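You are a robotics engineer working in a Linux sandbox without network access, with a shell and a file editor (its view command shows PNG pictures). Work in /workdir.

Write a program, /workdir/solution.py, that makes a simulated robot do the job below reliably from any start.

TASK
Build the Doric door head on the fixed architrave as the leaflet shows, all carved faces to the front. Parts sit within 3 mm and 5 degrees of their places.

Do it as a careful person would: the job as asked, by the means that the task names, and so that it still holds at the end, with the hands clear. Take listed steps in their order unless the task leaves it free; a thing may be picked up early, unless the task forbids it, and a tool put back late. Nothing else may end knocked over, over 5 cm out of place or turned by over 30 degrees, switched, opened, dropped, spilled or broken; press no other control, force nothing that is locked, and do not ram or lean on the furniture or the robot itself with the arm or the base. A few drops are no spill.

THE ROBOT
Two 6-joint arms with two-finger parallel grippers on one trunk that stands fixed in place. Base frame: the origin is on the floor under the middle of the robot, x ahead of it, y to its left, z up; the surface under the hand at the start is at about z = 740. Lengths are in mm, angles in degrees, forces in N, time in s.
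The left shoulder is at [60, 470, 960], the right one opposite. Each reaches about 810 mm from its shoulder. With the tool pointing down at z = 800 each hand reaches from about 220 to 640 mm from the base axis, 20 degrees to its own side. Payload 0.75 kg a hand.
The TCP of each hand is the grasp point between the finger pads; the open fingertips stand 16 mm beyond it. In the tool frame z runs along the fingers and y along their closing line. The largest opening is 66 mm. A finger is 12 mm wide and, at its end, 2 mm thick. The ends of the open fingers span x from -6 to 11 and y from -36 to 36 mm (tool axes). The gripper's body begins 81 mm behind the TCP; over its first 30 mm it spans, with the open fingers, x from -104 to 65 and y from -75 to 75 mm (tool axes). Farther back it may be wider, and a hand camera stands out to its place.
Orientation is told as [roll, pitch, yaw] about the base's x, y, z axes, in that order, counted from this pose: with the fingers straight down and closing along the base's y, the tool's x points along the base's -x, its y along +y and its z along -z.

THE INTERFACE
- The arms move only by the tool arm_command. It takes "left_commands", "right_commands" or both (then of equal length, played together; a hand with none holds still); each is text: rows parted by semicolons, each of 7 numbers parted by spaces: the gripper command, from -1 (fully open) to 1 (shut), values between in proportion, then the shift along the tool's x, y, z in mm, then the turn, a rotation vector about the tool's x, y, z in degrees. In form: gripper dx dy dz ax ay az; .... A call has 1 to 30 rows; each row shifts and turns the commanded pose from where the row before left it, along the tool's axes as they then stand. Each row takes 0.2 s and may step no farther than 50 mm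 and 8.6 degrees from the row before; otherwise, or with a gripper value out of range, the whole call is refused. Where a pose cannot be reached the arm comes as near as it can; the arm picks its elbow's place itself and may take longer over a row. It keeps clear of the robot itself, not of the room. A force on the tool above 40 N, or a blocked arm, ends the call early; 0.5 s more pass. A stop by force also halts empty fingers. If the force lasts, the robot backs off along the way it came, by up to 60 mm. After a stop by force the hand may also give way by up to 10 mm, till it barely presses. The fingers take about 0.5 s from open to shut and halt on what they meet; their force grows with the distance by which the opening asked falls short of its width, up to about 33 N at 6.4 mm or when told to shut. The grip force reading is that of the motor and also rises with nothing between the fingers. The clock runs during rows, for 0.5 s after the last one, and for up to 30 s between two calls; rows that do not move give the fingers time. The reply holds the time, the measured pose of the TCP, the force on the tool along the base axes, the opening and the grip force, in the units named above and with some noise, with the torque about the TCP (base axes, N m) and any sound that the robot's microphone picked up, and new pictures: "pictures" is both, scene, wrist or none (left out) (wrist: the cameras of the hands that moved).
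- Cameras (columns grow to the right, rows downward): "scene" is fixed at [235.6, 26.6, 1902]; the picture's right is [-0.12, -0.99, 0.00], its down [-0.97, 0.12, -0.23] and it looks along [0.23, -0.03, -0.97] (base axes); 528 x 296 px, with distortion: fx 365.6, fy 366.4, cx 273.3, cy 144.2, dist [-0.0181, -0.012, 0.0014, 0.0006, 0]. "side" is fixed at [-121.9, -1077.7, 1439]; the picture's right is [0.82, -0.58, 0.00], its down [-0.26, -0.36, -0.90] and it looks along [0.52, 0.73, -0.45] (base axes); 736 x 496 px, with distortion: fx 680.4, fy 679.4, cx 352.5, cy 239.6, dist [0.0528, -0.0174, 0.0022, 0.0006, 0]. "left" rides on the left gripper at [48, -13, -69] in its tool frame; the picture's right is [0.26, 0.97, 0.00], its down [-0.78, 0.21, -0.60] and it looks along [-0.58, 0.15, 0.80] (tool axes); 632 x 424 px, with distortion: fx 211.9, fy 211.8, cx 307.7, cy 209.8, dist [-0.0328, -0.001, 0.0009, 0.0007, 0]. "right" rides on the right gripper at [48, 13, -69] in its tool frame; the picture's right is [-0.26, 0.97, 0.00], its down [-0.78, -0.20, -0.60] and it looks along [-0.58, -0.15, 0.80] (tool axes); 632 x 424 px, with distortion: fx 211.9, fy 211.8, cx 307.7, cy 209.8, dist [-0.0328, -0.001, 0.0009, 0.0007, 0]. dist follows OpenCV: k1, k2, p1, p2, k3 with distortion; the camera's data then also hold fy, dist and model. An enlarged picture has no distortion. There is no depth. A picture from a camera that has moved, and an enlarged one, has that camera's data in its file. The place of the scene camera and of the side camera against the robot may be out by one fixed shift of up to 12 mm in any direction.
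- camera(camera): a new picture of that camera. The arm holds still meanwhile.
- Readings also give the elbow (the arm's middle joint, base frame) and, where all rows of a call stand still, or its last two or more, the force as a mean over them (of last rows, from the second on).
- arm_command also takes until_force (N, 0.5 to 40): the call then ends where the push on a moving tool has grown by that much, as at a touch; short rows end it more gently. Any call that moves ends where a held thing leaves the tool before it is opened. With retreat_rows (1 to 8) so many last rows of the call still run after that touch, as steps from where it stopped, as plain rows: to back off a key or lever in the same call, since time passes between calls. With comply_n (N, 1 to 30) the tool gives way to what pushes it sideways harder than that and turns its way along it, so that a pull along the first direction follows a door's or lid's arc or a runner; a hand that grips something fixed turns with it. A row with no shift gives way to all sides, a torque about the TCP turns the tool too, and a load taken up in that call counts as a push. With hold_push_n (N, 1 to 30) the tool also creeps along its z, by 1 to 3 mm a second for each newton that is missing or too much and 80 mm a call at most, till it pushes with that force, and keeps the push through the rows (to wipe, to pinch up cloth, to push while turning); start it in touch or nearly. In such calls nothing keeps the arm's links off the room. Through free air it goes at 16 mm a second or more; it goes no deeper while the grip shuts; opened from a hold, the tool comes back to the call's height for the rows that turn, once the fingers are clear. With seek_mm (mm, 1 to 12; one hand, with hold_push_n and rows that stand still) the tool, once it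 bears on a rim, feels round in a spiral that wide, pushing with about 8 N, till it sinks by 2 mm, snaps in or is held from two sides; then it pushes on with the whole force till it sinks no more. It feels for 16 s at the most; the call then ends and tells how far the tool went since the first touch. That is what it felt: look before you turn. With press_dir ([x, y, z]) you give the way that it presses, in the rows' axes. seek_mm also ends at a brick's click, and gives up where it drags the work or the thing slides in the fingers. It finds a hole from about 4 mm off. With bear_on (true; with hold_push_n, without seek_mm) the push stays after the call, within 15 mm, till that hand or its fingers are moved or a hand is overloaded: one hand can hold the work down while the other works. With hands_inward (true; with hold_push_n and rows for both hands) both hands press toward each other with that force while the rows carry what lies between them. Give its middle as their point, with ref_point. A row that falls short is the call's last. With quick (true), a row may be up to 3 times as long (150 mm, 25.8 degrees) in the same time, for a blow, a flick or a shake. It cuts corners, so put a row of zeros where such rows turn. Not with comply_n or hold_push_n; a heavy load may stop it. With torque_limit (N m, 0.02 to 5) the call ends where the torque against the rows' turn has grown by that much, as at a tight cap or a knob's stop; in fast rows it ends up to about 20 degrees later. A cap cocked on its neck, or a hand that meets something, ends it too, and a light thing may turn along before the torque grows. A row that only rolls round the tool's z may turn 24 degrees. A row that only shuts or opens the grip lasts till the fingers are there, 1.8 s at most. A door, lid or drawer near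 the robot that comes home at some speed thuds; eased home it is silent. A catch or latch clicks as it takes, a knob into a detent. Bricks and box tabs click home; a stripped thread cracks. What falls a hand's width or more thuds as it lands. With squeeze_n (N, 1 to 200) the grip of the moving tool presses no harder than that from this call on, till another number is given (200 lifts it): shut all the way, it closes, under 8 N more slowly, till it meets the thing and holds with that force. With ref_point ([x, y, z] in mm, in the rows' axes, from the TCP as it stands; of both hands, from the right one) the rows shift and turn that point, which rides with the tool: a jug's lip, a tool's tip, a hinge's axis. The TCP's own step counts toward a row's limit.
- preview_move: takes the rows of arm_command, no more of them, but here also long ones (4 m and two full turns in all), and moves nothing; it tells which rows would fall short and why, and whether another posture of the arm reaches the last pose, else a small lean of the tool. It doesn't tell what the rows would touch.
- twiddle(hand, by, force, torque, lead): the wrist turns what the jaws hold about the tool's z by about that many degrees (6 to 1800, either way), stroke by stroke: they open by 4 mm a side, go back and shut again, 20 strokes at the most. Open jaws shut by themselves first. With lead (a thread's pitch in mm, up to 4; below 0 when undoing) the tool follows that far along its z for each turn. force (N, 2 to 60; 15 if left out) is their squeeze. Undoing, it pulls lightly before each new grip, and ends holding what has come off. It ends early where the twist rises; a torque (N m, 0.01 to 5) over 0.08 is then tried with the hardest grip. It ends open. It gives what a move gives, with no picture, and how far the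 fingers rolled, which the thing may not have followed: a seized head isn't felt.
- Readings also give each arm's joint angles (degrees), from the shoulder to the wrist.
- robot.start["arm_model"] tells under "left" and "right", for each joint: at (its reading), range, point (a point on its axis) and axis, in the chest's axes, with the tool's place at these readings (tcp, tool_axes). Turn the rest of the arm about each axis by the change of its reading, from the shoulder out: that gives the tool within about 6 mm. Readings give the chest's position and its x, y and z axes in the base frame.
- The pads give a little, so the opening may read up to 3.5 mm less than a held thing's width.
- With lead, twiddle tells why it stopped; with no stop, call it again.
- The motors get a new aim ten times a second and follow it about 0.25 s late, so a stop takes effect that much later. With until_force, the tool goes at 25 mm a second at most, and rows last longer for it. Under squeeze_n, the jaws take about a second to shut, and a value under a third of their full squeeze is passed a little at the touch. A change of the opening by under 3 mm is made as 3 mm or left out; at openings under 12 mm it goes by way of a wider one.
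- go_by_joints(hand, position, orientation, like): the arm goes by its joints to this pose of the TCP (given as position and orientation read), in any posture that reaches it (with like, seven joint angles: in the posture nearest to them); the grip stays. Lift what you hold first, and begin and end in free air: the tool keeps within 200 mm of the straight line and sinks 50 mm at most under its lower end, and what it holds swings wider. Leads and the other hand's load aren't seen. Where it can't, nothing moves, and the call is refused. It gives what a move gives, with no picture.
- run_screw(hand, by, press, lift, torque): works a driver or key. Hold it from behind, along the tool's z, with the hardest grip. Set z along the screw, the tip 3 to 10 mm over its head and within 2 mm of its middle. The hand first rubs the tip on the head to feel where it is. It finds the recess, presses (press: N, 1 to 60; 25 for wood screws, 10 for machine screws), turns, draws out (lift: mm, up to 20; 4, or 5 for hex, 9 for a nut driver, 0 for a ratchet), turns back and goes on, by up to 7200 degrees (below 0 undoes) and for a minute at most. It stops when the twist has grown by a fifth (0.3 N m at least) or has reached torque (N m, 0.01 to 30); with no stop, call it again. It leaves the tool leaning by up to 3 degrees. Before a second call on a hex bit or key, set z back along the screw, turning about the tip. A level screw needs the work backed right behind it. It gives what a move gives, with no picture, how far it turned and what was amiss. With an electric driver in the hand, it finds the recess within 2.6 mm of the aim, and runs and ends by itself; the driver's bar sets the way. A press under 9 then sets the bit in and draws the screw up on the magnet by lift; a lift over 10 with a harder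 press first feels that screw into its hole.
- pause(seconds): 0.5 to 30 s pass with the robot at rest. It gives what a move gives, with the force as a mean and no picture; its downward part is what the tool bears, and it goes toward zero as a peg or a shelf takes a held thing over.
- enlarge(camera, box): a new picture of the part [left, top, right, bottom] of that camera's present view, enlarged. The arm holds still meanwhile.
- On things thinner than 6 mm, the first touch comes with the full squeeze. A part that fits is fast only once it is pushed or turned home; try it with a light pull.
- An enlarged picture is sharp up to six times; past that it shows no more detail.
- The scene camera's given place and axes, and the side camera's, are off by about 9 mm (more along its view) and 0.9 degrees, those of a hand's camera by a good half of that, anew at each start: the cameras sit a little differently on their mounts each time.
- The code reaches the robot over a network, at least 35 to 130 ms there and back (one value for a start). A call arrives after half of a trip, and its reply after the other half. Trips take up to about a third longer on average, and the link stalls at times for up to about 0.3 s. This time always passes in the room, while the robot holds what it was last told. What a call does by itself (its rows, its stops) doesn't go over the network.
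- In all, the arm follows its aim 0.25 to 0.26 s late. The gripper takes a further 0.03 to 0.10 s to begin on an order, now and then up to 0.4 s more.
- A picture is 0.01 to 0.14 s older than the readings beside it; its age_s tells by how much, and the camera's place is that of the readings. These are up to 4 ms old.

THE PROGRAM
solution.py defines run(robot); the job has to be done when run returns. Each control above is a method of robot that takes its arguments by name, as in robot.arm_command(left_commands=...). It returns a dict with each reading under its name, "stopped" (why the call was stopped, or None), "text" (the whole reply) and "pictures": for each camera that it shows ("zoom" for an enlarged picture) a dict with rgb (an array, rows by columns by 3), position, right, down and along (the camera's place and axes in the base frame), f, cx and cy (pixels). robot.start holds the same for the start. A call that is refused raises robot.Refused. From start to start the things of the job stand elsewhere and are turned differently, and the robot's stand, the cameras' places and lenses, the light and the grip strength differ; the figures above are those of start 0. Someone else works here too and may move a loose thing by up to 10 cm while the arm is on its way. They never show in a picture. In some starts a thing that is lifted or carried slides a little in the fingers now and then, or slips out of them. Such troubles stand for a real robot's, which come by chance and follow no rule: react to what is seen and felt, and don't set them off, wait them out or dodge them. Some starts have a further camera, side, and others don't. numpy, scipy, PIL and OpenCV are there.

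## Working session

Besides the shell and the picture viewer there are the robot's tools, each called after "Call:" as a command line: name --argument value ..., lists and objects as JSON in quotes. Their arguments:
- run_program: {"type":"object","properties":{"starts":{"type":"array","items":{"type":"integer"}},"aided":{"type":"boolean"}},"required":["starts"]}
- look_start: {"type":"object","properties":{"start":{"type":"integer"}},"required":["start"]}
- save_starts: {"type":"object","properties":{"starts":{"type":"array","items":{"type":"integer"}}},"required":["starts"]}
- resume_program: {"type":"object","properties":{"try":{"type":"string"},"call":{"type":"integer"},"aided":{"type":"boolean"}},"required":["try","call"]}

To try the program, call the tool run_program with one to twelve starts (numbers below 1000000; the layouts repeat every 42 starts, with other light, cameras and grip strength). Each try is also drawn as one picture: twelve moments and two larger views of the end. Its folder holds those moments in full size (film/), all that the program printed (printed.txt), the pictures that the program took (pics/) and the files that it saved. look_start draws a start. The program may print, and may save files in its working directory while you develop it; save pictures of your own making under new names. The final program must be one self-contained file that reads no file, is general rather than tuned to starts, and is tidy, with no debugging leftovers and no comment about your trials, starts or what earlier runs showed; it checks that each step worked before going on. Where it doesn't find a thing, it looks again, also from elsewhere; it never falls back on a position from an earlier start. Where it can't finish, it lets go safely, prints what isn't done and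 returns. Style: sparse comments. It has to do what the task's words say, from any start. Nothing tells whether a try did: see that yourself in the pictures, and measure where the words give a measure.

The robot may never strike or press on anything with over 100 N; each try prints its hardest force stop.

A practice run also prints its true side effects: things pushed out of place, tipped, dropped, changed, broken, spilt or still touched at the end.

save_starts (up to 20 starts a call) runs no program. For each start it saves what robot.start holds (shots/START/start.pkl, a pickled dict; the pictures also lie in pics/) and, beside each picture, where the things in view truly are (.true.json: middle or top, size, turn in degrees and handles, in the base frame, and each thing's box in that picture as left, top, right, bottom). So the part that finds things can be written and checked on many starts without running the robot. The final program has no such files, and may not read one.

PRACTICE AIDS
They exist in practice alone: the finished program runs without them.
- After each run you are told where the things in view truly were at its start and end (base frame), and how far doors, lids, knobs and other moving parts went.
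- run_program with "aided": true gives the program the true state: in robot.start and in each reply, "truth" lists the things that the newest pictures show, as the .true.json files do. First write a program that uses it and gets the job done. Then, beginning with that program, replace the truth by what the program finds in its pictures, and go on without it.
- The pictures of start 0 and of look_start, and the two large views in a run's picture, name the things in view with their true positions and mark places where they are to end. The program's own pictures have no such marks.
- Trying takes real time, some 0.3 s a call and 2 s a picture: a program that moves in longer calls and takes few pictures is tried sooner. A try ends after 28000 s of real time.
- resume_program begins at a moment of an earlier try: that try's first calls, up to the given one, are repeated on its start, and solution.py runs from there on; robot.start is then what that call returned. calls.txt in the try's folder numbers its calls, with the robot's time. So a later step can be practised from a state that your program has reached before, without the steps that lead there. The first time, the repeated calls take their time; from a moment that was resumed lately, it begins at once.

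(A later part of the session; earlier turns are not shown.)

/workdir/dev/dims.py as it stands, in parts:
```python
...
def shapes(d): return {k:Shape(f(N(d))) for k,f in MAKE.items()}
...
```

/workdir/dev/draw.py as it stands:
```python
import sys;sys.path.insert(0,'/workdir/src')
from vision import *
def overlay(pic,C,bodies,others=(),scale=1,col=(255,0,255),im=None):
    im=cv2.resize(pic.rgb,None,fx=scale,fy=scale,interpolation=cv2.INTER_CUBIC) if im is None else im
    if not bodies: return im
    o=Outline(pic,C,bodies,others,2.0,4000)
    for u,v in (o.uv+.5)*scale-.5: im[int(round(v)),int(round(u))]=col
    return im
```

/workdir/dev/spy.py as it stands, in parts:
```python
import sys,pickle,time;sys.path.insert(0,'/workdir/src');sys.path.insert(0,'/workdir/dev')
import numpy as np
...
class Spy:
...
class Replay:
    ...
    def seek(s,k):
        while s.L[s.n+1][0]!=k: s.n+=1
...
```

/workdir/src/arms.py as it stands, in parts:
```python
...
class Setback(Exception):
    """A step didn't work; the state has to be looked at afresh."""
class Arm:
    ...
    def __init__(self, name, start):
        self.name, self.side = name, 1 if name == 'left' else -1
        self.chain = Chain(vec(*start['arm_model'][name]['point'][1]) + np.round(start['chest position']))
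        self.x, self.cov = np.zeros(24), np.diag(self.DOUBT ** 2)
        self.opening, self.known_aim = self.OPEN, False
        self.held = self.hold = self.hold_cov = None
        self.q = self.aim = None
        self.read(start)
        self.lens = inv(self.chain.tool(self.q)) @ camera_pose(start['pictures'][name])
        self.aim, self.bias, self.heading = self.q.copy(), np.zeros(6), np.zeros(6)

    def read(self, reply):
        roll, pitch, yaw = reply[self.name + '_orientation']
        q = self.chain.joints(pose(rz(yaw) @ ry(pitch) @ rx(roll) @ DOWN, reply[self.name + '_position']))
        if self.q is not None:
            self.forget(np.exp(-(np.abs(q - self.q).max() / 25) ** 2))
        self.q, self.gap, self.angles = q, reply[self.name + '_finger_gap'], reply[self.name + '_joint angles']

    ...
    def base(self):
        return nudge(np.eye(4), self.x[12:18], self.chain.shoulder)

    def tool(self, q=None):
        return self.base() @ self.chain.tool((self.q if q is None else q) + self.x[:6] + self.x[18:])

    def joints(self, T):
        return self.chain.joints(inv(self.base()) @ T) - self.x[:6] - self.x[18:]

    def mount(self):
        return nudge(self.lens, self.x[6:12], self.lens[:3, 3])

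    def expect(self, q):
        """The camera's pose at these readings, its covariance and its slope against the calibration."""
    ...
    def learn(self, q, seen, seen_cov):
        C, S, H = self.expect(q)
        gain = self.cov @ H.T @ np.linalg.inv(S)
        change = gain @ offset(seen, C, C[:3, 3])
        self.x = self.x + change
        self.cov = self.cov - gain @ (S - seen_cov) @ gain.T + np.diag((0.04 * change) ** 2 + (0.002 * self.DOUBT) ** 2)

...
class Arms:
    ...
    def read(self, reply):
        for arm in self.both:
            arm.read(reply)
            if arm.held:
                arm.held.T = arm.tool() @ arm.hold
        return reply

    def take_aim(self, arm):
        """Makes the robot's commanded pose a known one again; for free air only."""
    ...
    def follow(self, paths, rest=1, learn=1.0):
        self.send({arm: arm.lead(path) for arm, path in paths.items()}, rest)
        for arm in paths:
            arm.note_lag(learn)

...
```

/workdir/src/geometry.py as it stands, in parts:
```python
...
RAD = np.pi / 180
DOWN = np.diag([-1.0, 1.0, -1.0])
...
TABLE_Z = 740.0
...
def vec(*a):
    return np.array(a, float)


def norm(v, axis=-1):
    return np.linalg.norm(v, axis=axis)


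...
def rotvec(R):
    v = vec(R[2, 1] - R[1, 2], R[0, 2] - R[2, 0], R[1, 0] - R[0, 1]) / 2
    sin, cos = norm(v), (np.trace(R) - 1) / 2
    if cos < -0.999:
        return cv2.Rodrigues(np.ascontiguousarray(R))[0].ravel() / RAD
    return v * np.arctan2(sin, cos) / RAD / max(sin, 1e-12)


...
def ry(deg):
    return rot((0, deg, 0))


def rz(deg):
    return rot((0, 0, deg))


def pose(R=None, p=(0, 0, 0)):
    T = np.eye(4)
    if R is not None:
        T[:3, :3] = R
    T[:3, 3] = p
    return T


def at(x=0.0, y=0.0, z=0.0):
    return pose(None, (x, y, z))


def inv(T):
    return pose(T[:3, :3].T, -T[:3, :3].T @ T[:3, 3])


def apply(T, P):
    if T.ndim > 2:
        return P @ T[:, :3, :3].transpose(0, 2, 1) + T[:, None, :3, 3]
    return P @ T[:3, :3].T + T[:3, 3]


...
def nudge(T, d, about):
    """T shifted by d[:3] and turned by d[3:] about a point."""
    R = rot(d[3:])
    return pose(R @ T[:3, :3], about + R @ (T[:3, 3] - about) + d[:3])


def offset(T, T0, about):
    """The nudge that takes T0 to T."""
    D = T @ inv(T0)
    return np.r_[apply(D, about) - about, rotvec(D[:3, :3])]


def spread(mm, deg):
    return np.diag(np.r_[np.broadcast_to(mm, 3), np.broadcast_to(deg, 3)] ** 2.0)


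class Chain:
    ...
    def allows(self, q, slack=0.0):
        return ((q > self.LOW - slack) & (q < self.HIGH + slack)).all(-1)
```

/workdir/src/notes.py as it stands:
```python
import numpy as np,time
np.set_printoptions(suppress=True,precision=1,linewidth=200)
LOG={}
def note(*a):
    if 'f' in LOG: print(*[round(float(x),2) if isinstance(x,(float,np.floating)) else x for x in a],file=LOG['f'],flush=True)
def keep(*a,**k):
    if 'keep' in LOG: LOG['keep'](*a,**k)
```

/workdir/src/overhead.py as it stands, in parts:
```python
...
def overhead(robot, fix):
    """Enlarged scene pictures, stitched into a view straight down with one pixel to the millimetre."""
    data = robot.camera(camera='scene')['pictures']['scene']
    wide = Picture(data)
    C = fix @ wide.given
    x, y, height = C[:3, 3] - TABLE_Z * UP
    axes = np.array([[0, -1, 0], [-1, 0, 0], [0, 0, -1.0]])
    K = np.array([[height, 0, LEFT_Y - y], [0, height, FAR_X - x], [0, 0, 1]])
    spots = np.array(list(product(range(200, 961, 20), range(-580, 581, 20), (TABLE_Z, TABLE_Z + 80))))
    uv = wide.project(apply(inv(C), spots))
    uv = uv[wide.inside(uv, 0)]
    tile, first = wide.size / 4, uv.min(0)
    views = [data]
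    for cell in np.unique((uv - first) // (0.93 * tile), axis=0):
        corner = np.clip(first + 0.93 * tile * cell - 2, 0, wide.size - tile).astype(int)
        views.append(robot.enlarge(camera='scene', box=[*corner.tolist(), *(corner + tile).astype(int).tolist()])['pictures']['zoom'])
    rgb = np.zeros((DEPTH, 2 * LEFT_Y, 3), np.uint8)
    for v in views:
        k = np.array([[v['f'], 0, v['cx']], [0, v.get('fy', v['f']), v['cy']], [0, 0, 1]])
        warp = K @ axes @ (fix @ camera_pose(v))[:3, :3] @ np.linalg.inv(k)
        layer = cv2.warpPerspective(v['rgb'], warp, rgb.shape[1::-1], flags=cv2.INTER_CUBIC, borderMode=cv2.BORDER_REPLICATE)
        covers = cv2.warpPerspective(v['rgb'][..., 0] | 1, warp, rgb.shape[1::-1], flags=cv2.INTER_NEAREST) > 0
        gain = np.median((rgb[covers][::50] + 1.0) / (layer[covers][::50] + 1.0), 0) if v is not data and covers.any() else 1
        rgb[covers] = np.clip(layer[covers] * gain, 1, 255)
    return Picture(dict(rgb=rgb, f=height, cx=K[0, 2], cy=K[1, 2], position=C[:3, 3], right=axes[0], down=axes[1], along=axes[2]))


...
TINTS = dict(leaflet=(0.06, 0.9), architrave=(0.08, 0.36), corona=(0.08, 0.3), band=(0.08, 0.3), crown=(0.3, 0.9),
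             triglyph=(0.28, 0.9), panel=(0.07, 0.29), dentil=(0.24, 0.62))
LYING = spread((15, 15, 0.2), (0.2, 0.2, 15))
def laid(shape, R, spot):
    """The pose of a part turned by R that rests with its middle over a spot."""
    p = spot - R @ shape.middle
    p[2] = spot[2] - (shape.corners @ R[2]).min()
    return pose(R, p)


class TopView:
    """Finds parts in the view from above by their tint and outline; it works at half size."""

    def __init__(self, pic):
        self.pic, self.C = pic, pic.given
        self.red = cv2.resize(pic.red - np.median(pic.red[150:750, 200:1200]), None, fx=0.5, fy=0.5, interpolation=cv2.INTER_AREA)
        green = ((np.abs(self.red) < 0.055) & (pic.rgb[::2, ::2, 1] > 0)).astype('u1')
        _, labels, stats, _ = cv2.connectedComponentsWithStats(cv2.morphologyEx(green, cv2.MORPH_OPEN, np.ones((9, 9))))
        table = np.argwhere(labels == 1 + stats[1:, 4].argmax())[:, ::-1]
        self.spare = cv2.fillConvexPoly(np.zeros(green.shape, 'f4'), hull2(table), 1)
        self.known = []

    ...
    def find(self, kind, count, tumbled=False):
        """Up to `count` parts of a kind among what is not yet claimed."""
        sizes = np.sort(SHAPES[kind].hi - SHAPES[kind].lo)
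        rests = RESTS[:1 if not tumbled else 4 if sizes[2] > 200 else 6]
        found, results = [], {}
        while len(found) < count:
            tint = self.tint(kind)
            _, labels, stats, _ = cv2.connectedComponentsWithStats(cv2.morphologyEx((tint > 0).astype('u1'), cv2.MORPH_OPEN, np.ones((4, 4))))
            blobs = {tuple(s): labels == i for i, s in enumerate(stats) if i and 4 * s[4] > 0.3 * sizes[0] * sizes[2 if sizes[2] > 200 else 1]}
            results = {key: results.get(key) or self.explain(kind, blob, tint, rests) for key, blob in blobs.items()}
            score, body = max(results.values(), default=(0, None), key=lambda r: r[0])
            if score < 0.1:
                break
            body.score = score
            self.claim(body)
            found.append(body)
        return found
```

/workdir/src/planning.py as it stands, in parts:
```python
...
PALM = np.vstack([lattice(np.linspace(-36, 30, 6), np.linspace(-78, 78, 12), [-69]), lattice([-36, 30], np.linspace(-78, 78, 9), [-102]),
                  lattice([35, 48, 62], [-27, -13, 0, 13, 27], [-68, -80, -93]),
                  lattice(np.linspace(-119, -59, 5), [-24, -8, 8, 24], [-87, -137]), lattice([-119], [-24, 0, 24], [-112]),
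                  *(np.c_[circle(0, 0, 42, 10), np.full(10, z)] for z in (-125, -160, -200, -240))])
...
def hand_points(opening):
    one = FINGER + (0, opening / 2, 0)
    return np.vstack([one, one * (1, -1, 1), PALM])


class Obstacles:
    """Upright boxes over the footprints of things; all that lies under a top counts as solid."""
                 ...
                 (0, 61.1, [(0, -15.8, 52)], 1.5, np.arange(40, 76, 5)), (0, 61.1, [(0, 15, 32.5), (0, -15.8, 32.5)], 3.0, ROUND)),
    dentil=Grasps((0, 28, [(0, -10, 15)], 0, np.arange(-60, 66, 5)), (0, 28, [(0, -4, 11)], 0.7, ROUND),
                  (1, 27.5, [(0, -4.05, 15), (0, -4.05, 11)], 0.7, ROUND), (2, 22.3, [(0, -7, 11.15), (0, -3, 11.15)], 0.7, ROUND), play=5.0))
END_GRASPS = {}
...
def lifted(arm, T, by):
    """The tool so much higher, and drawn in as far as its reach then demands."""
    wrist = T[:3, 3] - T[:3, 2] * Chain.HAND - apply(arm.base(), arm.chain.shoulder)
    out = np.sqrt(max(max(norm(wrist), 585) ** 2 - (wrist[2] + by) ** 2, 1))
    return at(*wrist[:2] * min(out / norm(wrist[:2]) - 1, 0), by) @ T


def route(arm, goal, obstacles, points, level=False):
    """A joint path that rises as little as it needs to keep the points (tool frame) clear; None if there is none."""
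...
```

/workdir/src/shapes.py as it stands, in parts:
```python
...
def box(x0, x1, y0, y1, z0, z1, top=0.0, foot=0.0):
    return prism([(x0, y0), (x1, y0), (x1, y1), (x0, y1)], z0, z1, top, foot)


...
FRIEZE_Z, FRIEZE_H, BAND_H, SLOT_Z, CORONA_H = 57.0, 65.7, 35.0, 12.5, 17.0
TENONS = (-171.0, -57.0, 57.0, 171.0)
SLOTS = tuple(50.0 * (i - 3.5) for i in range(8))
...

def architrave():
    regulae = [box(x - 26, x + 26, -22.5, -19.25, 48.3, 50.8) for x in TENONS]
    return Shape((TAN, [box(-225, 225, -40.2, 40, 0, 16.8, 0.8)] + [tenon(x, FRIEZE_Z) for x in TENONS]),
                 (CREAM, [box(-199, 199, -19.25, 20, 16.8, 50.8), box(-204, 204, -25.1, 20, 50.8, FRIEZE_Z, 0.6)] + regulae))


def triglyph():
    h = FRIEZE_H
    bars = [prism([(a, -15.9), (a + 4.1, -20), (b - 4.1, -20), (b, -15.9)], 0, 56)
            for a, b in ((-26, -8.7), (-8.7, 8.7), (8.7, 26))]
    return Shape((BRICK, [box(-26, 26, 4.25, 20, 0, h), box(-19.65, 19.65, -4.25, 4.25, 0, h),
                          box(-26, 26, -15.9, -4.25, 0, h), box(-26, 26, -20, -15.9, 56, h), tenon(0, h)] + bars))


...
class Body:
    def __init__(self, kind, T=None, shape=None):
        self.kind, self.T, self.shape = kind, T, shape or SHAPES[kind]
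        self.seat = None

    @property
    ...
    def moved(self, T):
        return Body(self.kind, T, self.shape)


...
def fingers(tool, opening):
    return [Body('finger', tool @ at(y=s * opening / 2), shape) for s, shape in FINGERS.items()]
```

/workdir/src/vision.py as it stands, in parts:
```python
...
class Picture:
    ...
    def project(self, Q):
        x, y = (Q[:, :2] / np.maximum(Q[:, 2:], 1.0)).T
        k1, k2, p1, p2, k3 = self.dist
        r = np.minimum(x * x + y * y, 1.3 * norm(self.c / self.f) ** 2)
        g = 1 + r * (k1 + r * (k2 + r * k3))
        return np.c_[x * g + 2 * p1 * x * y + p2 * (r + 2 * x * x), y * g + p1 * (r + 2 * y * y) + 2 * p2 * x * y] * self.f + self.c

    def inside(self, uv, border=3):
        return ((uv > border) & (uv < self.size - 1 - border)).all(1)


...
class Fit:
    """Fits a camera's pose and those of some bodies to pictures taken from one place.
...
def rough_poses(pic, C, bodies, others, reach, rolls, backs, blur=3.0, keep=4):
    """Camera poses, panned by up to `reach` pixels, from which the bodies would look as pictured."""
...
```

```bash
cd /workdir; sed -i 's/(0, 28, \[(0, -10, 15)\], 0, np.arange(-60, 66, 5))/(0, 28, [(0, -13, 15)], 0, np.arange(-60, 66, 5))/' src/planning.py
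python - <<'EOF'
s=open('src/overhead.py').read()
s=s.replace("if v is not data and covers.any() else 1","if v is not data and covers.any() else 0.8")
s=s.replace('''    def __init__(self, pic):
        self.pic, self.C = pic, pic.given
''','''    def __init__(self, pic, C):
        self.pic, self.C = pic, C
''')
s=s.replace("            body.score = score\n","            note('  found', kind, score, body.middle, rotvec(body.T[:3, :3]))  #D\n")
open('src/overhead.py','w').write(s)
s=open('src/shapes.py').read()
s=s.replace("        self.seat = None\n","        self.seat, self.facing = None, 0.0\n")
open('src/shapes.py','w').write(s)
EOF
cat > src/world.py <<'EOF'
from planning import *


# ---------------------------------------------------------------- what stands where

COUNTS = dict(triglyph=4, panel=3, band=1, dentil=8, corona=1, crown=1)
ENTRY = dict(triglyph=12.0, panel=FRIEZE_H, band=12.0, dentil=BAND_H - SLOT_Z, corona=9.0, crown=9.0)
HALF_TURN = pose(rz(180))
TWO_FACED = ('triglyph', 'corona', 'crown')


class World(Arms):
    """The poses of all things, kept up to date from the scene camera and the hands' cameras."""

    def __init__(self, robot):
        super().__init__(robot)
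        self.fix, self.frame, self.bodies = np.eye(4), None, []

    def parts(self, kind):
        return [b for b in self.bodies if b.kind == kind]

    def seated(self, kind, index=0):
        return next((b for b in self.parts(kind) if b.seat == index), None)

    def seat_pose(self, kind, index=0, ideal=False):
        def under(other, k=0):
            body = None if ideal else self.seated(other, k)
            return body.T if body else self.seat_pose(other, k, True)

        if kind == 'triglyph':
            return self.frame.T @ at(TENONS[index], 0, FRIEZE_Z)
        if kind == 'panel':
            return self.frame.T @ at((TENONS[index] + TENONS[index + 1]) / 2, 0, FRIEZE_Z)
        if kind == 'band':
            return self.frame.T @ at(0, BAND_Y, FRIEZE_Z + FRIEZE_H)
        if kind == 'dentil':
            return under('band') @ at(SLOTS[index], -21.4, SLOT_Z)
        return under('band') @ at(0, CORONA_Y, BAND_H) if kind == 'corona' else under('corona') @ at(0, CROWN_Y, CORONA_H)

    def obstacles(self, arms, without=None):
        fixtures = [apply(self.both[0].base(), box(-200, 188, -700, 700, 0, 836))]
        for arm in self.both:
            (x, y, _), side = arm.chain.shoulder, arm.side
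            fixtures.append(apply(arm.base(), box(x - 100, x + 100, y - 100, y + 100, 0, 1020)))
            if arm not in arms:
                fixtures.append(apply(arm.base(), box(x - 100, x + 95, 60 * side, y, 0, 1350)))
        return Obstacles([b for b in self.bodies if b is not without and all(b is not arm.held for arm in arms)], fixtures)

    def first_survey(self):
        pic = overhead(self.robot, self.fix)
        C = pic.given
        for again in (False, True):
            view = TopView(pic, C)
            found = [b for kind in TINTS for b in view.find(kind, COUNTS.get(kind, 1))]
            parts = [b for b in found if b.kind != 'leaflet']
            if len(parts) < 5:
                raise Setback('the parts are not to be seen')
            fit = Fit([pic], C, (pic.given, spread((6, 6, 16), 0.7)), parts, {b: (b.T, 30 * LYING * (LYING > 1) + LYING) for b in parts},
                      sigmas=(6, 5, 4, 3, 2, 1.5, 1, 0.8)[4 * again:], most=150)
            C = fit.C
            note('scene', offset(C, pic.given, C[:3, 3]), fit.score)  #D
        self.fix, self.bodies = C @ inv(pic.given) @ self.fix, found
        for b in parts:
            b.T = laid(b.shape, rz(rotvec(fit.T[b][:3, :3])[2]), np.r_[apply(fit.T[b], b.shape.middle)[:2], TABLE_Z])
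        for b in parts:
            if b.kind in TWO_FACED:
                self.face_robot(b)
                self.refit(b, [pic], C, [o for o in found if o is not b], spread((3, 3, 0.1), (0.1, 0.1, 3)))
        keep('survey', pic, C, found)  #D
        if not self.parts('architrave'):
            raise Setback('the architrave is not to be seen')
        self.frame = self.parts('architrave')[0]

    def face_robot(self, body):
        """Until pictures tell otherwise, a carved face is taken to look towards the robot."""
        if body.T[:2, 1] @ body.T[:2, 3] < 0:
            body.T = body.T @ HALF_TURN
        body.facing = 4.0

    def refit(self, body, pics, C, others, cov, shifts=(), sigmas=(3, 2, 1.3, 0.8)):
        """Fits one body anew, also turned round if its faces can be mistaken; tells how well it then fits."""
        def fitted(T, starts):
            guesses = [body.moved(S) for S in starts]
            fits = [Fit(pics, C, None, [g], {g: (T, cov)}, others, sigmas) for g in guesses]
            return max(fits, key=lambda f: f.support)

        fit = fitted(body.T, [body.T] + [nudge(body.T, d, body.middle) for d in shifts])
        T = fit.bodies[0].T
        if body.kind in TWO_FACED and body.facing < 30 and fit.score > 0.15:
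            other = fitted(T @ HALF_TURN, [T @ HALF_TURN])
            body.facing += fit.support - other.support
            note('   facing', body.kind, fit.support, other.support, body.facing)  #D
            if body.facing < 0:
                fit, body.facing = other, -body.facing
        note('  refit', body.kind, fit.score, int(sum(fit.count.values())), offset(fit.bodies[0].T, body.T, body.middle))  #D
        if fit.score > 0.2:
            body.T = fit.bodies[0].T
        return fit

    def look(self, arm, focus=None, skip=None):
        """Corrects the arm's calibration by the things that its camera sees; `focus` points get an enlarged picture."""
        pics = [Picture(self.robot.camera(camera=arm.name)['pictures'][arm.name])]
        wide = pics[0]
        arm.q = arm.chain.joints(wide.given @ inv(arm.lens))
        C, doubt, _ = arm.expect(arm.q)
        if focus is not None:
            uv = np.clip(wide.project(apply(inv(C), focus)), 0, wide.size)
            size = np.round(wide.size * max(((np.ptp(uv, axis=0) + 30) / wide.size).max(), 0.3))
            corner = np.clip(np.round((uv.min(0) + uv.max(0) - size) / 2), 0, wide.size - size)
            if size[0] < 0.8 * wide.size[0]:
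                pics.append(Picture(self.robot.enlarge(camera=arm.name, box=np.r_[corner, corner + size].astype(int).tolist())['pictures']['zoom']))
        if arm.held:
            arm.held.T = arm.tool() @ arm.hold
        marks = [b for b in self.bodies if b.kind != 'leaflet' and b is not skip and all(b is not a.held for a in self.both)]
        others = [b for b in self.bodies if b not in marks] + [f for a in self.both for f in fingers(a.tool(), a.gap)]
        priors = {b: (b.T, spread((0.9, 0.9, 0.1), (0.2, 0.2, 1.0))) if b.seat is None else
                  (self.seat_pose(b.kind, b.seat, True), spread((0.3, 0.3, 0.15), 0.3 if b.kind not in END_GRASPS else (0.05, 0.2, 0.08)))
                  for b in marks if b is not self.frame}
        d = np.sqrt(np.diag(doubt))
        blur = wide.f[0] * np.hypot(d[:3].max() / 250, d[3:].max() * RAD)
        starts = [C]
        if blur > 2.5:
            starts += rough_poses(wide, C, marks, others, 2.2 * blur + 6, d[3:].max() * vec(-1.6, -0.8, 0, 0.8, 1.6), d[:3].max() * vec(-1.2, 0, 1.2))
        sigmas = (5, 4, 3, 2.2, 1.5, 1) if blur > 2.5 else (2.5, 1.6, 1.0, 0.8)
        fit = max((Fit([wide], start, (C, doubt), marks, priors, others, sigmas, 150) for start in starts), key=lambda f: f.support)
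        if len(pics) > 1 or blur > 2.5:
            fit = Fit(pics, fit.C, (C, doubt), marks, priors, others, (2, 1.4, 1.0, 0.8), 300)
        good = fit.score > 0.25 and fit.support > 5
        note('  look', arm.name[0], 'blur', blur, 'score', fit.score, int(sum(fit.count.values())), offset(fit.C, C, C[:3, 3]),
             [b.kind[0] + '%.0f' % (100 * fit.scores[b]) for b in marks if fit.count[b] > 30 and fit.scores[b] < 0.25])  #D
        if good:
            arm.learn(arm.q, fit.C, fit.cov[:6, :6])
            for b in marks:
                if b.seat is not None and fit.count[b] > 100:
                    b.T = fit.T[b]
        self.sight = pics, arm.tool() @ arm.mount()
        self.view_fit = fit
        keep('look', pics, self.sight[1], self.bodies, arm)  #D
        return good

    def inspect(self, body, cov, shifts=()):
        """Fits a body to the pictures of the last look."""
        others = [b for b in self.bodies if b is not body] + [f for a in self.both for f in fingers(a.tool(), a.gap)]
        pics, C = self.sight
        fit = self.refit(body, pics[:1], C, others, cov, shifts)
        if len(pics) > 1 and fit.score > 0.2:
            fit = self.refit(body, pics, C, others, cov, (), (2, 1.4, 1.0, 0.8))
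        keep('inspect', pics, C, [body], others)  #D
        return fit.score > 0.2
EOF
cat >> src/shapes.py <<'EOF'
EOF
sed -i 's/^TENONS = /BAND_Y, CORONA_Y, CROWN_Y = 0.0, -13.0, -5.0\nTENONS = /' src/shapes.py
cat > src/job.py <<'EOF'
from world import *


# ---------------------------------------------------------------- the job

class Job(World):
    def travel(self, arm, goal, level=False):
        for other in self.both:
            if other is not arm and not other.parked:
                self.park(other)
        self.take_aim(arm)
        points = hand_points(max(arm.gap, arm.opening))
        if arm.held:
            shape = arm.held.shape
            points = np.vstack([points, apply(arm.hold, shape.P[::len(shape.P) // 250])])
        path = route(arm, goal, self.obstacles([arm]), points, level)
        if path is None:
            raise Setback('there is no way for the %s hand' % arm.name)
        arm.parked = False
        self.follow({arm: path}, 2)

    def park(self, arm):
        self.take_aim(arm)
        home = vec(-88 * arm.side, -12, 125, 0, 67, 0)
        path = route(arm, arm.tool(home), self.obstacles(self.both), hand_points(arm.gap))
        self.follow({arm: path or [arm.joints(lifted(arm, arm.tool(), 120)), home]})
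        arm.parked = True

    def calibrate(self, arm):
        """Looks at the architrave from the postures that are still the least certain."""
        marks = apply(self.frame.T, self.frame.shape.P[::100])
        lens = Picture(self.robot.start['pictures'][arm.name])
        views = []
        for (x, y), (lean, tilt), roll in product(((440, 230), (520, 150), (400, 80), (470, 330)), ((0, 5), (0, 40), (-45, 35), (45, 35)), range(0, 360, 40)):
            heading = np.arctan2(y * arm.side - arm.chain.shoulder[1], x - arm.chain.shoulder[0]) / RAD
            T = pose(rz(heading + lean) @ ry(-tilt) @ rz(roll - lean) @ DOWN, (x, y * arm.side, 915))
            q, Q = arm.joints(T), apply(inv(T @ arm.lens), marks)
            if arm.chain.allows(q, -12) and apply(T, PALM)[:, 2].min() > 880 and (lens.inside(lens.project(Q), 40) & (Q[:, 2] > 50)).mean() > 0.45:
                views.append(q)
        good = 0
        for _ in range(12):
            doubts = [np.linalg.slogdet(arm.expect(q)[1])[1] for q in views]
            q = views.pop(int(np.argmax(doubts) if good else np.argmin([norm(v[3:] - (0, 70, 0)) for v in views])))
            self.travel(arm, arm.tool(q))
            good += self.look(arm)
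            note('calib', q, arm.x[:18])  #D
            if good == 7:
                return
        raise Setback('the %s hand cannot find its bearings' % arm.name)
EOF
sed -i 's/self.opening, self.known_aim = self.OPEN, False/self.opening, self.known_aim, self.parked = self.OPEN, False, False/' src/arms.py
cat > dev/harness.py <<'EOF'
import sys,os,time,traceback;sys.path.insert(0,'/workdir/dev')
from spy import *
import notes
from job import *
from draw import overlay
def start(robot,spy=True):
    r=Spy(robot) if spy else robot;notes.LOG['f']=open('log.txt','w');n=[0];f=open('seen.pkl','wb')
    def keep(tag,pics,C,bodies,extra=None):
        if tag=='survey': cv2.imwrite('survey%d.jpg'%r.n,overlay(pics,C,bodies)[...,::-1]);return
        d=dict(tag=tag,n=r.n,k=len(pics),C=C,bodies=[(b.kind,b.T.copy(),b.seat) for b in bodies])
        if tag=='look': d.update(arm=extra.name,tool=extra.tool(),gap=extra.gap,q=extra.q,x=extra.x,held=bodies.index(extra.held) if extra.held else None);notes.note('   #',r.n)
        pickle.dump(d,f);f.flush()
    notes.LOG['keep']=keep
    return r
EOF
cat > solution.py <<'EOF'
import sys;sys.path.insert(0,'/workdir/dev')
from harness import *
def run(robot):
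    r=start(robot);J=Job(r);t=time.process_time()
    for a in J.both: J.park(a)
    J.first_survey();note('cpu',time.process_time()-t)
    for a in J.both: J.calibrate(a)
    print(r.n,r.real,time.process_time()-t)
EOF
cat > /tmp/a.py <<'EOF'
import sys,time;sys.path.insert(0,'/workdir/dev')
from harness import *
os.chdir('/tmp')
r=Replay('/workdir/runs/010_start8/calls.pkl');start(r,False);J=Job(r);r.seek('camera');J.first_survey()
class Fake:
    Refused=Exception;start=r.start
J.robot=Fake
def send(aims,rest=1):
    for a,p in aims.items(): a.q=p[-1];a.aim=p[-1];print(len(p),p[-1])
J.send=send;J.take_aim=lambda a:0;J.look=lambda a:True
for a in J.both: J.park(a)
for a in J.both: J.calibrate(a)
EOF
python /tmp/a.py; grep -v found /tmp/log.txt | head -30
```

```text
15 [-88.1 -13.3 124.9  -0.   66.9   0.1]
16 [ 88.1 -13.3 124.9   0.2  66.9  -0.1]
14 [-48.7  32.6  71.2  -0.   71.7  -0.2]
14 [-34.8  41.6  54.    0.   79.3 120.2]
6 [-34.8  41.7  54.    0.   79.3  79.8]
14 [-34.8  41.7  54.    0.   79.3 -40. ]
10 [-34.8  41.7  54.    0.   79.3  40.2]
6 [-34.8  41.7  54.    0.   79.3  -0.2]
11 [-49.2  30.   72.6  -0.   71.2 -80. ]
17 [-88.  -11.3 125.   -0.   67.    0.2]
14 [48.7 32.6 71.2 -0.4 71.7  0.2]
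14 [  34.8   41.6   54.     0.4   79.3 -120.2]
22 [34.8 41.7 54.  -0.4 79.3 80.2]
18 [ 34.8  41.7  54.    0.4  79.3 -80.2]
14 [34.8 41.7 54.  -0.4 79.3 40.2]
10 [ 34.8  41.7  54.    0.4  79.3 -40.2]
6 [34.8 41.7 54.  -0.4 79.3  0.2]
scene [ -1.   -2.2 -23.8   0.8  -0.6  -0.1] 0.58
scene [ -0.2  -0.2 -23.8   0.8  -0.6  -0. ] 0.59
   facing corona 342.49 329.49 17.0
  refit corona 0.75 628 [ 0.1 -0.   0.   0.  -0.  -0. ]
   facing crown 197.57 60.48 141.09
  refit crown 0.71 384 [-0. -0.  0.  0.  0. -0.]
   facing triglyph 51.08 49.75 5.34
  refit triglyph 0.48 185 [ 0.  -0.  -0.  -0.   0.   0.1]
   facing triglyph 55.42 27.12 32.3
  refit triglyph 0.44 228 [ 0. -0. -0.  0.  0. -0.]
   facing triglyph 51.49 27.83 27.66
  refit triglyph 0.42 231 [ 0.  0. -0. -0.  0.  0.]
   facing triglyph 59.02 44.88 18.14
  refit triglyph 0.46 231 [ 0.1  0.  -0.  -0.  -0.   0.1]
calib [-48.9  31.6  71.9   0.   71.5  -0. ] [0. 0. 0. 0. 0. 0. 0. 0. 0. 0. 0. 0. 0. 0. 0. 0. 0. 0.]
calib [-34.8  41.7  54.   -0.   79.3 120. ] [0. 0. 0. 0. 0. 0. 0. 0. 0. 0. 0. 0. 0. 0. 0. 0. 0. 0.]
calib [-34.8  41.7  54.   -0.   79.3  80. ] [0. 0. 0. 0. 0. 0. 0. 0. 0. 0. 0. 0. 0. 0. 0. 0. 0. 0.]
calib [-34.8  41.7  54.   -0.   79.3 -40. ] [0. 0. 0. 0. 0. 0. 0. 0. 0. 0. 0. 0. 0. 0. 0. 0. 0. 0.]
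calib [-34.8  41.7  54.   -0.   79.3  40. ] [0. 0. 0. 0. 0. 0. 0. 0. 0. 0. 0. 0. 0. 0. 0. 0. 0. 0.]
calib [-34.8  41.7  54.   -0.   79.3   0. ] [0. 0. 0. 0. 0. 0. 0. 0. 0. 0. 0. 0. 0. 0. 0. 0. 0. 0.]
calib [-48.9  31.6  71.9   0.   71.5 -80. ] [0. 0. 0. 0. 0. 0. 0. 0. 0. 0. 0. 0. 0. 0. 0. 0. 0. 0.]
calib [48.9 31.6 71.9 -0.  71.5  0. ] [0. 0. 0. 0. 0. 0. 0. 0. 0. 0. 0. 0. 0. 0. 0. 0. 0. 0.]
calib [  34.8   41.7   54.     0.    79.3 -120. ] [0. 0. 0. 0. 0. 0. 0. 0. 0. 0. 0. 0. 0. 0. 0. 0. 0. 0.]
calib [34.8 41.7 54.   0.  79.3 80. ] [0. 0. 0. 0. 0. 0. 0. 0. 0. 0. 0. 0. 0. 0. 0. 0. 0. 0.]
calib [ 34.8  41.7  54.    0.   79.3 -80. ] [0. 0. 0. 0. 0. 0. 0. 0. 0. 0. 0. 0. 0. 0. 0. 0. 0. 0.]
calib [34.8 41.7 54.   0.  79.3 40. ] [0. 0. 0. 0. 0. 0. 0. 0. 0. 0. 0. 0. 0. 0. 0. 0. 0. 0.]
calib [ 34.8  41.7  54.    0.   79.3 -40. ] [0. 0. 0. 0. 0. 0. 0. 0. 0. 0. 0. 0. 0. 0. 0. 0. 0. 0.]
calib [34.8 41.7 54.   0.  79.3 -0. ] [0. 0. 0. 0. 0. 0. 0. 0. 0. 0. 0. 0. 0. 0. 0. 0. 0. 0.]
```

Call:
run_program --starts '[1,5,10]'

```text
start 1: the program ran to its end; ended at 134 s after 53 calls; force stops 0; side effects: none; picture: runs/013_start1/film.png
truly, at the start (base frame, mm): grooved triglyph middle [406.0, -343.0, 779.0], turned -90.0 degrees; grooved triglyph middle [424.0, -435.0, 779.0], turned -100.0 degrees; grooved triglyph middle [499.0, -303.0, 779.0], turned -105.0 degrees; grooved triglyph middle [558.0, -408.0, 779.0], turned -108.0 degrees; rosette panel middle [677.0, -221.0, 773.0], turned -110.0 degrees; rosette panel middle [640.0, -450.0, 773.0], turned -103.0 degrees; rosette panel middle [687.0, -329.0, 773.0], turned -70.0 degrees; slotted dentil band middle [703.0, 250.0, 762.0], turned 1.0 degrees; dovetailed dentil middle [385.0, 85.0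, 751.0], turned -56.0 degrees; dovetailed dentil middle [379.0, 13.0, 751.0], turned -97.0 degrees; dovetailed dentil middle [452.0, 131.0, 751.0], turned -78.0 degrees; dovetailed dentil middle [505.0, 100.0, 751.0], turned -76.0 degrees; dovetailed dentil middle [475.0, 17.0, 751.0], turned -96.0 degrees; dovetailed dentil middle [393.0, -91.0, 751.0], turned -50.0 degrees; dovetailed dentil middle [475.0, -165.0, 751.0], turned -116.0 degrees; dovetailed dentil middle [579.0, -271.0, 751.0], turned -56.0 degrees
truly, at the end (base frame, mm): grooved triglyph middle [406.0, -343.0, 779.0], turned -90.0 degrees; grooved triglyph middle [424.0, -435.0, 779.0], turned -100.0 degrees; grooved triglyph middle [499.0, -303.0, 779.0], turned -105.0 degrees; grooved triglyph middle [558.0, -408.0, 779.0], turned -108.0 degrees; rosette panel middle [677.0, -221.0, 773.0], turned -110.0 degrees; rosette panel middle [640.0, -450.0, 773.0], turned -103.0 degrees; rosette panel middle [687.0, -329.0, 773.0], turned -70.0 degrees; slotted dentil band middle [703.0, 250.0, 762.0], turned 1.0 degrees; dovetailed dentil middle [385.0, 85.0, 751.0], turned -56.0 degrees; dovetailed dentil middle [379.0, 13.0, 751.0], turned -97.0 degrees; dovetailed dentil middle [452.0, 131.0, 751.0], turned -78.0 degrees; dovetailed dentil middle [505.0, 100.0, 751.0], turned -76.0 degrees; dovetailed dentil middle [475.0, 17.0, 751.0], turned -96.0 degrees; dovetailed dentil middle [393.0, -91.0, 751.0], turned -50.0 degrees; dovetailed dentil middle [475.0, -165.0, 751.0], turned -116.0 degrees; dovetailed dentil middle [579.0, -271.0, 751.0], turned -56.0 degrees
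53 126.27636671066284 23.676440108

start 5: the program ran to its end; ended at 143 s after 55 calls; force stops 0; side effects: none; picture: runs/013_start5/film.png
truly, at the start (base frame, mm): grooved triglyph middle [395.0, -310.0, 779.0], turned -62.0 degrees; grooved triglyph middle [388.0, -447.0, 779.0], turned -122.0 degrees; grooved triglyph middle [565.0, -285.0, 779.0], turned -86.0 degrees; grooved triglyph middle [497.0, -465.0, 779.0], turned -87.0 degrees; rosette panel middle [697.0, -255.0, 773.0], turned -73.0 degrees; rosette panel middle [611.0, -461.0, 773.0], turned -105.0 degrees; rosette panel middle [630.0, -317.0, 773.0], turned -97.0 degrees; slotted dentil band middle [630.0, 257.0, 762.0], turned 3.0 degrees; dovetailed dentil middle [364.0, 154.0, 751.0], turned -101.0 degrees; dovetailed dentil middle [427.0, 140.0, 751.0], turned -80.0 degrees; dovetailed dentil middle [385.0, -36.0, 751.0], turned -74.0 degrees; dovetailed dentil middle [512.0, 108.0, 751.0], turned -109.0 degrees; dovetailed dentil middle [466.0, 12.0, 751.0], turned -117.0 degrees; dovetailed dentil middle [449.0, -77.0, 751.0], turned -71.0 degrees; dovetailed dentil middle [507.0, -241.0, 751.0], turned -96.0 degrees; dovetailed dentil middle [380.0, -101.0, 751.0], turned -104.0 degrees
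truly, at the end (base frame, mm): grooved triglyph middle [395.0, -310.0, 779.0], turned -62.0 degrees; grooved triglyph middle [388.0, -447.0, 779.0], turned -122.0 degrees; grooved triglyph middle [565.0, -285.0, 779.0], turned -86.0 degrees; grooved triglyph middle [497.0, -465.0, 779.0], turned -87.0 degrees; rosette panel middle [697.0, -255.0, 773.0], turned -73.0 degrees; rosette panel middle [611.0, -461.0, 773.0], turned -105.0 degrees; rosette panel middle [630.0, -317.0, 773.0], turned -97.0 degrees; slotted dentil band middle [630.0, 257.0, 762.0], turned 3.0 degrees; dovetailed dentil middle [364.0, 154.0, 751.0], turned -101.0 degrees; dovetailed dentil middle [427.0, 140.0, 751.0], turned -80.0 degrees; dovetailed dentil middle [385.0, -36.0, 751.0], turned -74.0 degrees; dovetailed dentil middle [512.0, 108.0, 751.0], turned -109.0 degrees; dovetailed dentil middle [466.0, 12.0, 751.0], turned -117.0 degrees; dovetailed dentil middle [449.0, -77.0, 751.0], turned -71.0 degrees; dovetailed dentil middle [507.0, -241.0, 751.0], turned -96.0 degrees; dovetailed dentil middle [380.0, -101.0, 751.0], turned -104.0 degrees
55 131.196359872818 23.911469524999998

start 10: the program ran to its end; ended at 133 s after 54 calls; force stops 0; side effects: none; picture: runs/013_start10/film.png
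truly, at the start (base frame, mm): grooved triglyph middle [431.0, -307.0, 779.0], turned -110.0 degrees; grooved triglyph middle [423.0, -429.0, 779.0], turned -79.0 degrees; grooved triglyph middle [550.0, -314.0, 779.0], turned -81.0 degrees; grooved triglyph middle [521.0, -421.0, 779.0], turned -106.0 degrees; rosette panel middle [633.0, -327.0, 773.0], turned -83.0 degrees; rosette panel middle [606.0, -457.0, 773.0], turned -81.0 degrees; rosette panel middle [717.0, -363.0, 773.0], turned -89.0 degrees; slotted dentil band middle [699.0, 240.0, 762.0], turned -5.0 degrees; dovetailed dentil middle [440.0, 187.0, 751.0], turned -98.0 degrees; dovetailed dentil middle [503.0, 81.0, 751.0], turned -62.0 degrees; dovetailed dentil middle [508.0, -12.0, 751.0], turned -69.0 degrees; dovetailed dentil middle [444.0, 49.0, 751.0], turned -106.0 degrees; dovetailed dentil middle [505.0, -120.0, 751.0], turned -109.0 degrees; dovetailed dentil middle [381.0, -72.0, 751.0], turned -106.0 degrees; dovetailed dentil middle [430.0, -168.0, 751.0], turned -82.0 degrees; dovetailed dentil middle [493.0, -196.0, 751.0], turned -105.0 degrees
truly, at the end (base frame, mm): grooved triglyph middle [431.0, -307.0, 779.0], turned -110.0 degrees; grooved triglyph middle [423.0, -429.0, 779.0], turned -79.0 degrees; grooved triglyph middle [550.0, -314.0, 779.0], turned -81.0 degrees; grooved triglyph middle [521.0, -421.0, 779.0], turned -106.0 degrees; rosette panel middle [633.0, -327.0, 773.0], turned -83.0 degrees; rosette panel middle [606.0, -457.0, 773.0], turned -81.0 degrees; rosette panel middle [717.0, -363.0, 773.0], turned -89.0 degrees; slotted dentil band middle [699.0, 240.0, 762.0], turned -5.0 degrees; dovetailed dentil middle [440.0, 187.0, 751.0], turned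 -98.0 degrees; dovetailed dentil middle [503.0, 81.0, 751.0], turned -62.0 degrees; dovetailed dentil middle [508.0, -12.0, 751.0], turned -69.0 degrees; dovetailed dentil middle [444.0, 49.0, 751.0], turned -106.0 degrees; dovetailed dentil middle [505.0, -120.0, 751.0], turned -109.0 degrees; dovetailed dentil middle [381.0, -72.0, 751.0], turned -106.0 degrees; dovetailed dentil middle [430.0, -168.0, 751.0], turned -82.0 degrees; dovetailed dentil middle [493.0, -196.0, 751.0], turned -105.0 degrees
54 122.43330550193787 25.331503386999998
```

```bash
cd /workdir; for s in 1 5 10; do grep -c found runs/013_start$s/log.txt; grep "look\|scene\|cpu" runs/013_start$s/log.txt | cut -c1-150; grep calib runs/013_start$s/log.txt | sed -n '6,7p;13,14p' | cut -d']' -f2; done
```

```text
40
scene [-0.6  0.3  7.3 -0.2 -0.2  0. ] 0.58
scene [-0.2  0.   7.2 -0.1 -0.2  0. ] 0.57
cpu 13.72
  look l blur 22.73 score 0.51 1300 [-5.5 -2.8  5.  -3.3  1.7  0.3] []
  look l blur 8.31 score 0.54 1077 [-1.7  2.1 -0.  -0.7  0.2 -0.1] []
  look l blur 4.34 score 0.45 1788 [-7.9  0.5 -3.8  0.5 -0.3  0.3] ['p22']
  look l blur 1.91 score 0.5 1058 [-1.  -1.3 -0.2  0.1 -0.   0. ] []
  look l blur 1.41 score 0.48 1104 [-0.6 -0.2  0.3  0.1 -0.1  0. ] ['t21', 'p23']
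  look l blur 1.42 score 0.45 1427 [ 0.3 -0.5  0.5 -0.   0.   0. ] []
  look l blur 1.2 score 0.54 975 [ 0.1 -0.1 -0.2 -0.   0.  -0. ] []
  look r blur 22.74 score 0.45 1753 [ 0.4 -6.4 -0.7  0.7  0.7 -0.2] []
  look r blur 8.32 score 0.5 1038 [-10.7  -7.5  -0.7   1.2  -0.4  -0.6] []
  look r blur 3.57 score 0.52 1291 [-0.1 -0.9 -1.2 -0.3 -0.1 -0. ] []
  look r blur 2.59 score 0.42 1574 [ 1.3  0.3  1.   0.3  0.  -0.1] []
  look r blur 1.47 score 0.43 935 [-0.2 -0.5 -0.4 -0.1 -0.1  0.1] []
  look r blur 1.34 score 0.44 1418 [ 0.4  0.   0.3  0.1 -0.   0.1] []
  look r blur 1.2 score 0.43 1102 [ 0.2  0.1 -0.1 -0.1 -0.   0. ] []
 [ 0.7 -0.3 -0.2 -3.6 -0.7  1.7  1.2  1.2 -3.4 -0.3 -0.1  0.1 -8.4 -4.5 -1.3 -0.3  0.3  0.5
 [ 0.6 -0.2 -0.2 -3.6 -0.7  1.7  1.2  1.1 -3.4 -0.3 -0.1  0.1 -8.4 -4.4 -1.4 -0.3  0.3  0.5
 [-0.3  0.3  0.5  1.8 -1.  -0.8 -5.4 -3.2 -0.7  0.4  0.4 -0.  -6.3 -8.6  0.6  0.1 -0.5 -0.2
 [-0.3  0.4  0.5  1.8 -1.  -0.9 -5.4 -3.2 -0.6  0.4  0.4 -0.  -6.6 -8.3  0.8  0.1 -0.5 -0.2
40
scene [ 0.4 -0.9 17.1  0.4  0.4 -0.1] 0.57
scene [ 0.3 -0.7 17.4  0.7  0.5 -0.1] 0.57
cpu 14.35
  look l blur 22.73 score 0.44 1222 [-4.2 -9.4  6.1 -2.  -2.1  0. ] []
  look l blur 8.33 score 0.49 922 [ 3.   8.3 -3.2 -0.2  0.5  0.4] []
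  look l blur 4.26 score 0.42 1282 [-1.   3.  -0.9  0.4 -0.   0.2] ['p18']
  look l blur 2.08 score 0.41 942 [-1.8  0.  -0.4 -0.1 -0.  -0.2] []
  look l blur 1.41 score 0.38 1069 [-0.2 -0.  -0.2 -0.1  0.1  0. ] ['p23']
  look l blur 1.51 score 0.39 1297 [ 0.2 -0.6  0.2  0.   0.  -0. ] []
  look l blur 1.37 score 0.5 1017 [-0.   0.2 -0.1  0.1 -0.  -0.1] []
  look r blur 22.74 score 0.49 1693 [-3.2 -2.1 -2.9 -2.3 -2.8  1.6] []
  look r blur 8.29 score 0.53 969 [ 5.3  6.9  1.1 -0.4  0.1  0.2] []
  look r blur 3.66 score 0.46 1782 [-0.   1.4  0.2  0.1  0.3  0. ] []
  look r blur 2.28 score 0.4 1043 [ 0.  -0.2 -0.1 -0.2 -0.1  0.1] []
  look r blur 1.49 score 0.4 852 [-0.7 -0.1 -0.3  0.1 -0.   0. ] ['p23']
  look r blur 1.49 score 0.43 1384 [ 0.5 -0.5  0.2 -0.2  0.   0.1] []
  look r blur 1.2 score 0.45 1108 [-0.1 -0.   0.1 -0.   0.  -0. ] []
 [-0.3  0.   0.1  0.1 -3.  -0.5 -0.4 -2.  -7.5 -0.4 -0.   0.  -3.9 -0.3  0.8 -0.1  0.1 -0.2
 [-0.3  0.   0.1  0.1 -2.9 -0.5 -0.5 -2.  -7.6 -0.4 -0.   0.  -3.9 -0.3  0.7 -0.1  0.1 -0.2
 [ 0.4 -0.  -0.3 -3.7 -0.   0.   4.6  0.4  0.1  0.2 -0.1  0.  -2.4  1.9 -0.3 -0.3  0.3  0.3
 [ 0.4 -0.  -0.3 -3.7 -0.   0.   4.6  0.4  0.   0.2 -0.1  0.  -2.5  2.  -0.3 -0.3  0.3  0.3
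39
scene [ 0.1 -0.2 22.2 -0.   0.3 -0. ] 0.61
scene [ 0.1 -0.1 22.5  0.   0.3 -0. ] 0.61
cpu 14.67
  look l blur 22.73 score 0.47 1778 [10.5  9.9 -7.5 -1.2  1.8  2.7] ['t17']
  look l blur 8.42 score 0.47 1291 [-13.1  -8.3   0.9  -1.    1.1  -1.1] []
  look l blur 2.91 score 0.43 1556 [ 1.2  2.8 -0.1 -0.1 -0.1 -0. ] []
  look l blur 2.7 score 0.45 1187 [ 0.9 -0.7 -0.1 -0.1  0.1 -0. ] ['c18', 'p23']
  look l blur 1.52 score 0.48 900 [ 0.3 -0.4  0.4  0.  -0.  -0. ] []
  look l blur 1.33 score 0.36 1484 [ 0.5  0.  -0.4 -0.   0.  -0.1] ['c13', 't21']
  look l blur 1.25 score 0.44 1229 [-0.1  0.1  0.2 -0.1 -0.  -0. ] ['c23']
  look r blur 22.73 score 0.48 1441 [-6.7 11.4  6.3  0.2 -0.3 -0.2] []
  look r blur 8.29 score 0.49 889 [ 11.5 -14.6  -0.5   0.3  -0.4  -0.9] []
  look r blur 3.67 score 0.5 1471 [-0.5  3.6 -1.1 -0.5  0.2  0.1] []
  look r blur 2.55 score 0.43 1769 [ 0.8  0.5  1.1  0.2  0.  -0.1] []
  look r blur 1.53 score 0.44 1073 [-1.3  0.3 -1.1 -0.1 -0.1  0.1] []
  look r blur 1.46 score 0.43 1458 [ 0.4 -0.4  0.2  0.1  0.1  0. ] []
  look r blur 1.2 score 0.43 1112 [-0.1 -0.3 -0.4 -0.  -0.   0.1] []
 [ 0.2 -0.2  0.3 -2.3  0.5 -1.6 -4.2  6.3  7.6 -0.4 -0.3 -0.2  7.6 10.8 -1.8 -0.2  0.1  0.1
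 [ 0.2 -0.2  0.4 -2.3  0.4 -1.6 -4.2  6.3  7.6 -0.4 -0.3 -0.2  7.8 10.9 -1.8 -0.2  0.1  0.1
 [-0.5  0.7  0.1  0.7 -0.8 -0.5  1.5  6.9 -9.   0.2  0.  -0.1 -4.1  9.4  1.7 -0.1 -0.5 -0.2
 [-0.5  0.7  0.2  0.7 -0.8 -0.5  1.6  7.  -9.1  0.2  0.  -0.1 -3.8  9.2  1.5 -0.1 -0.5 -0.1
```

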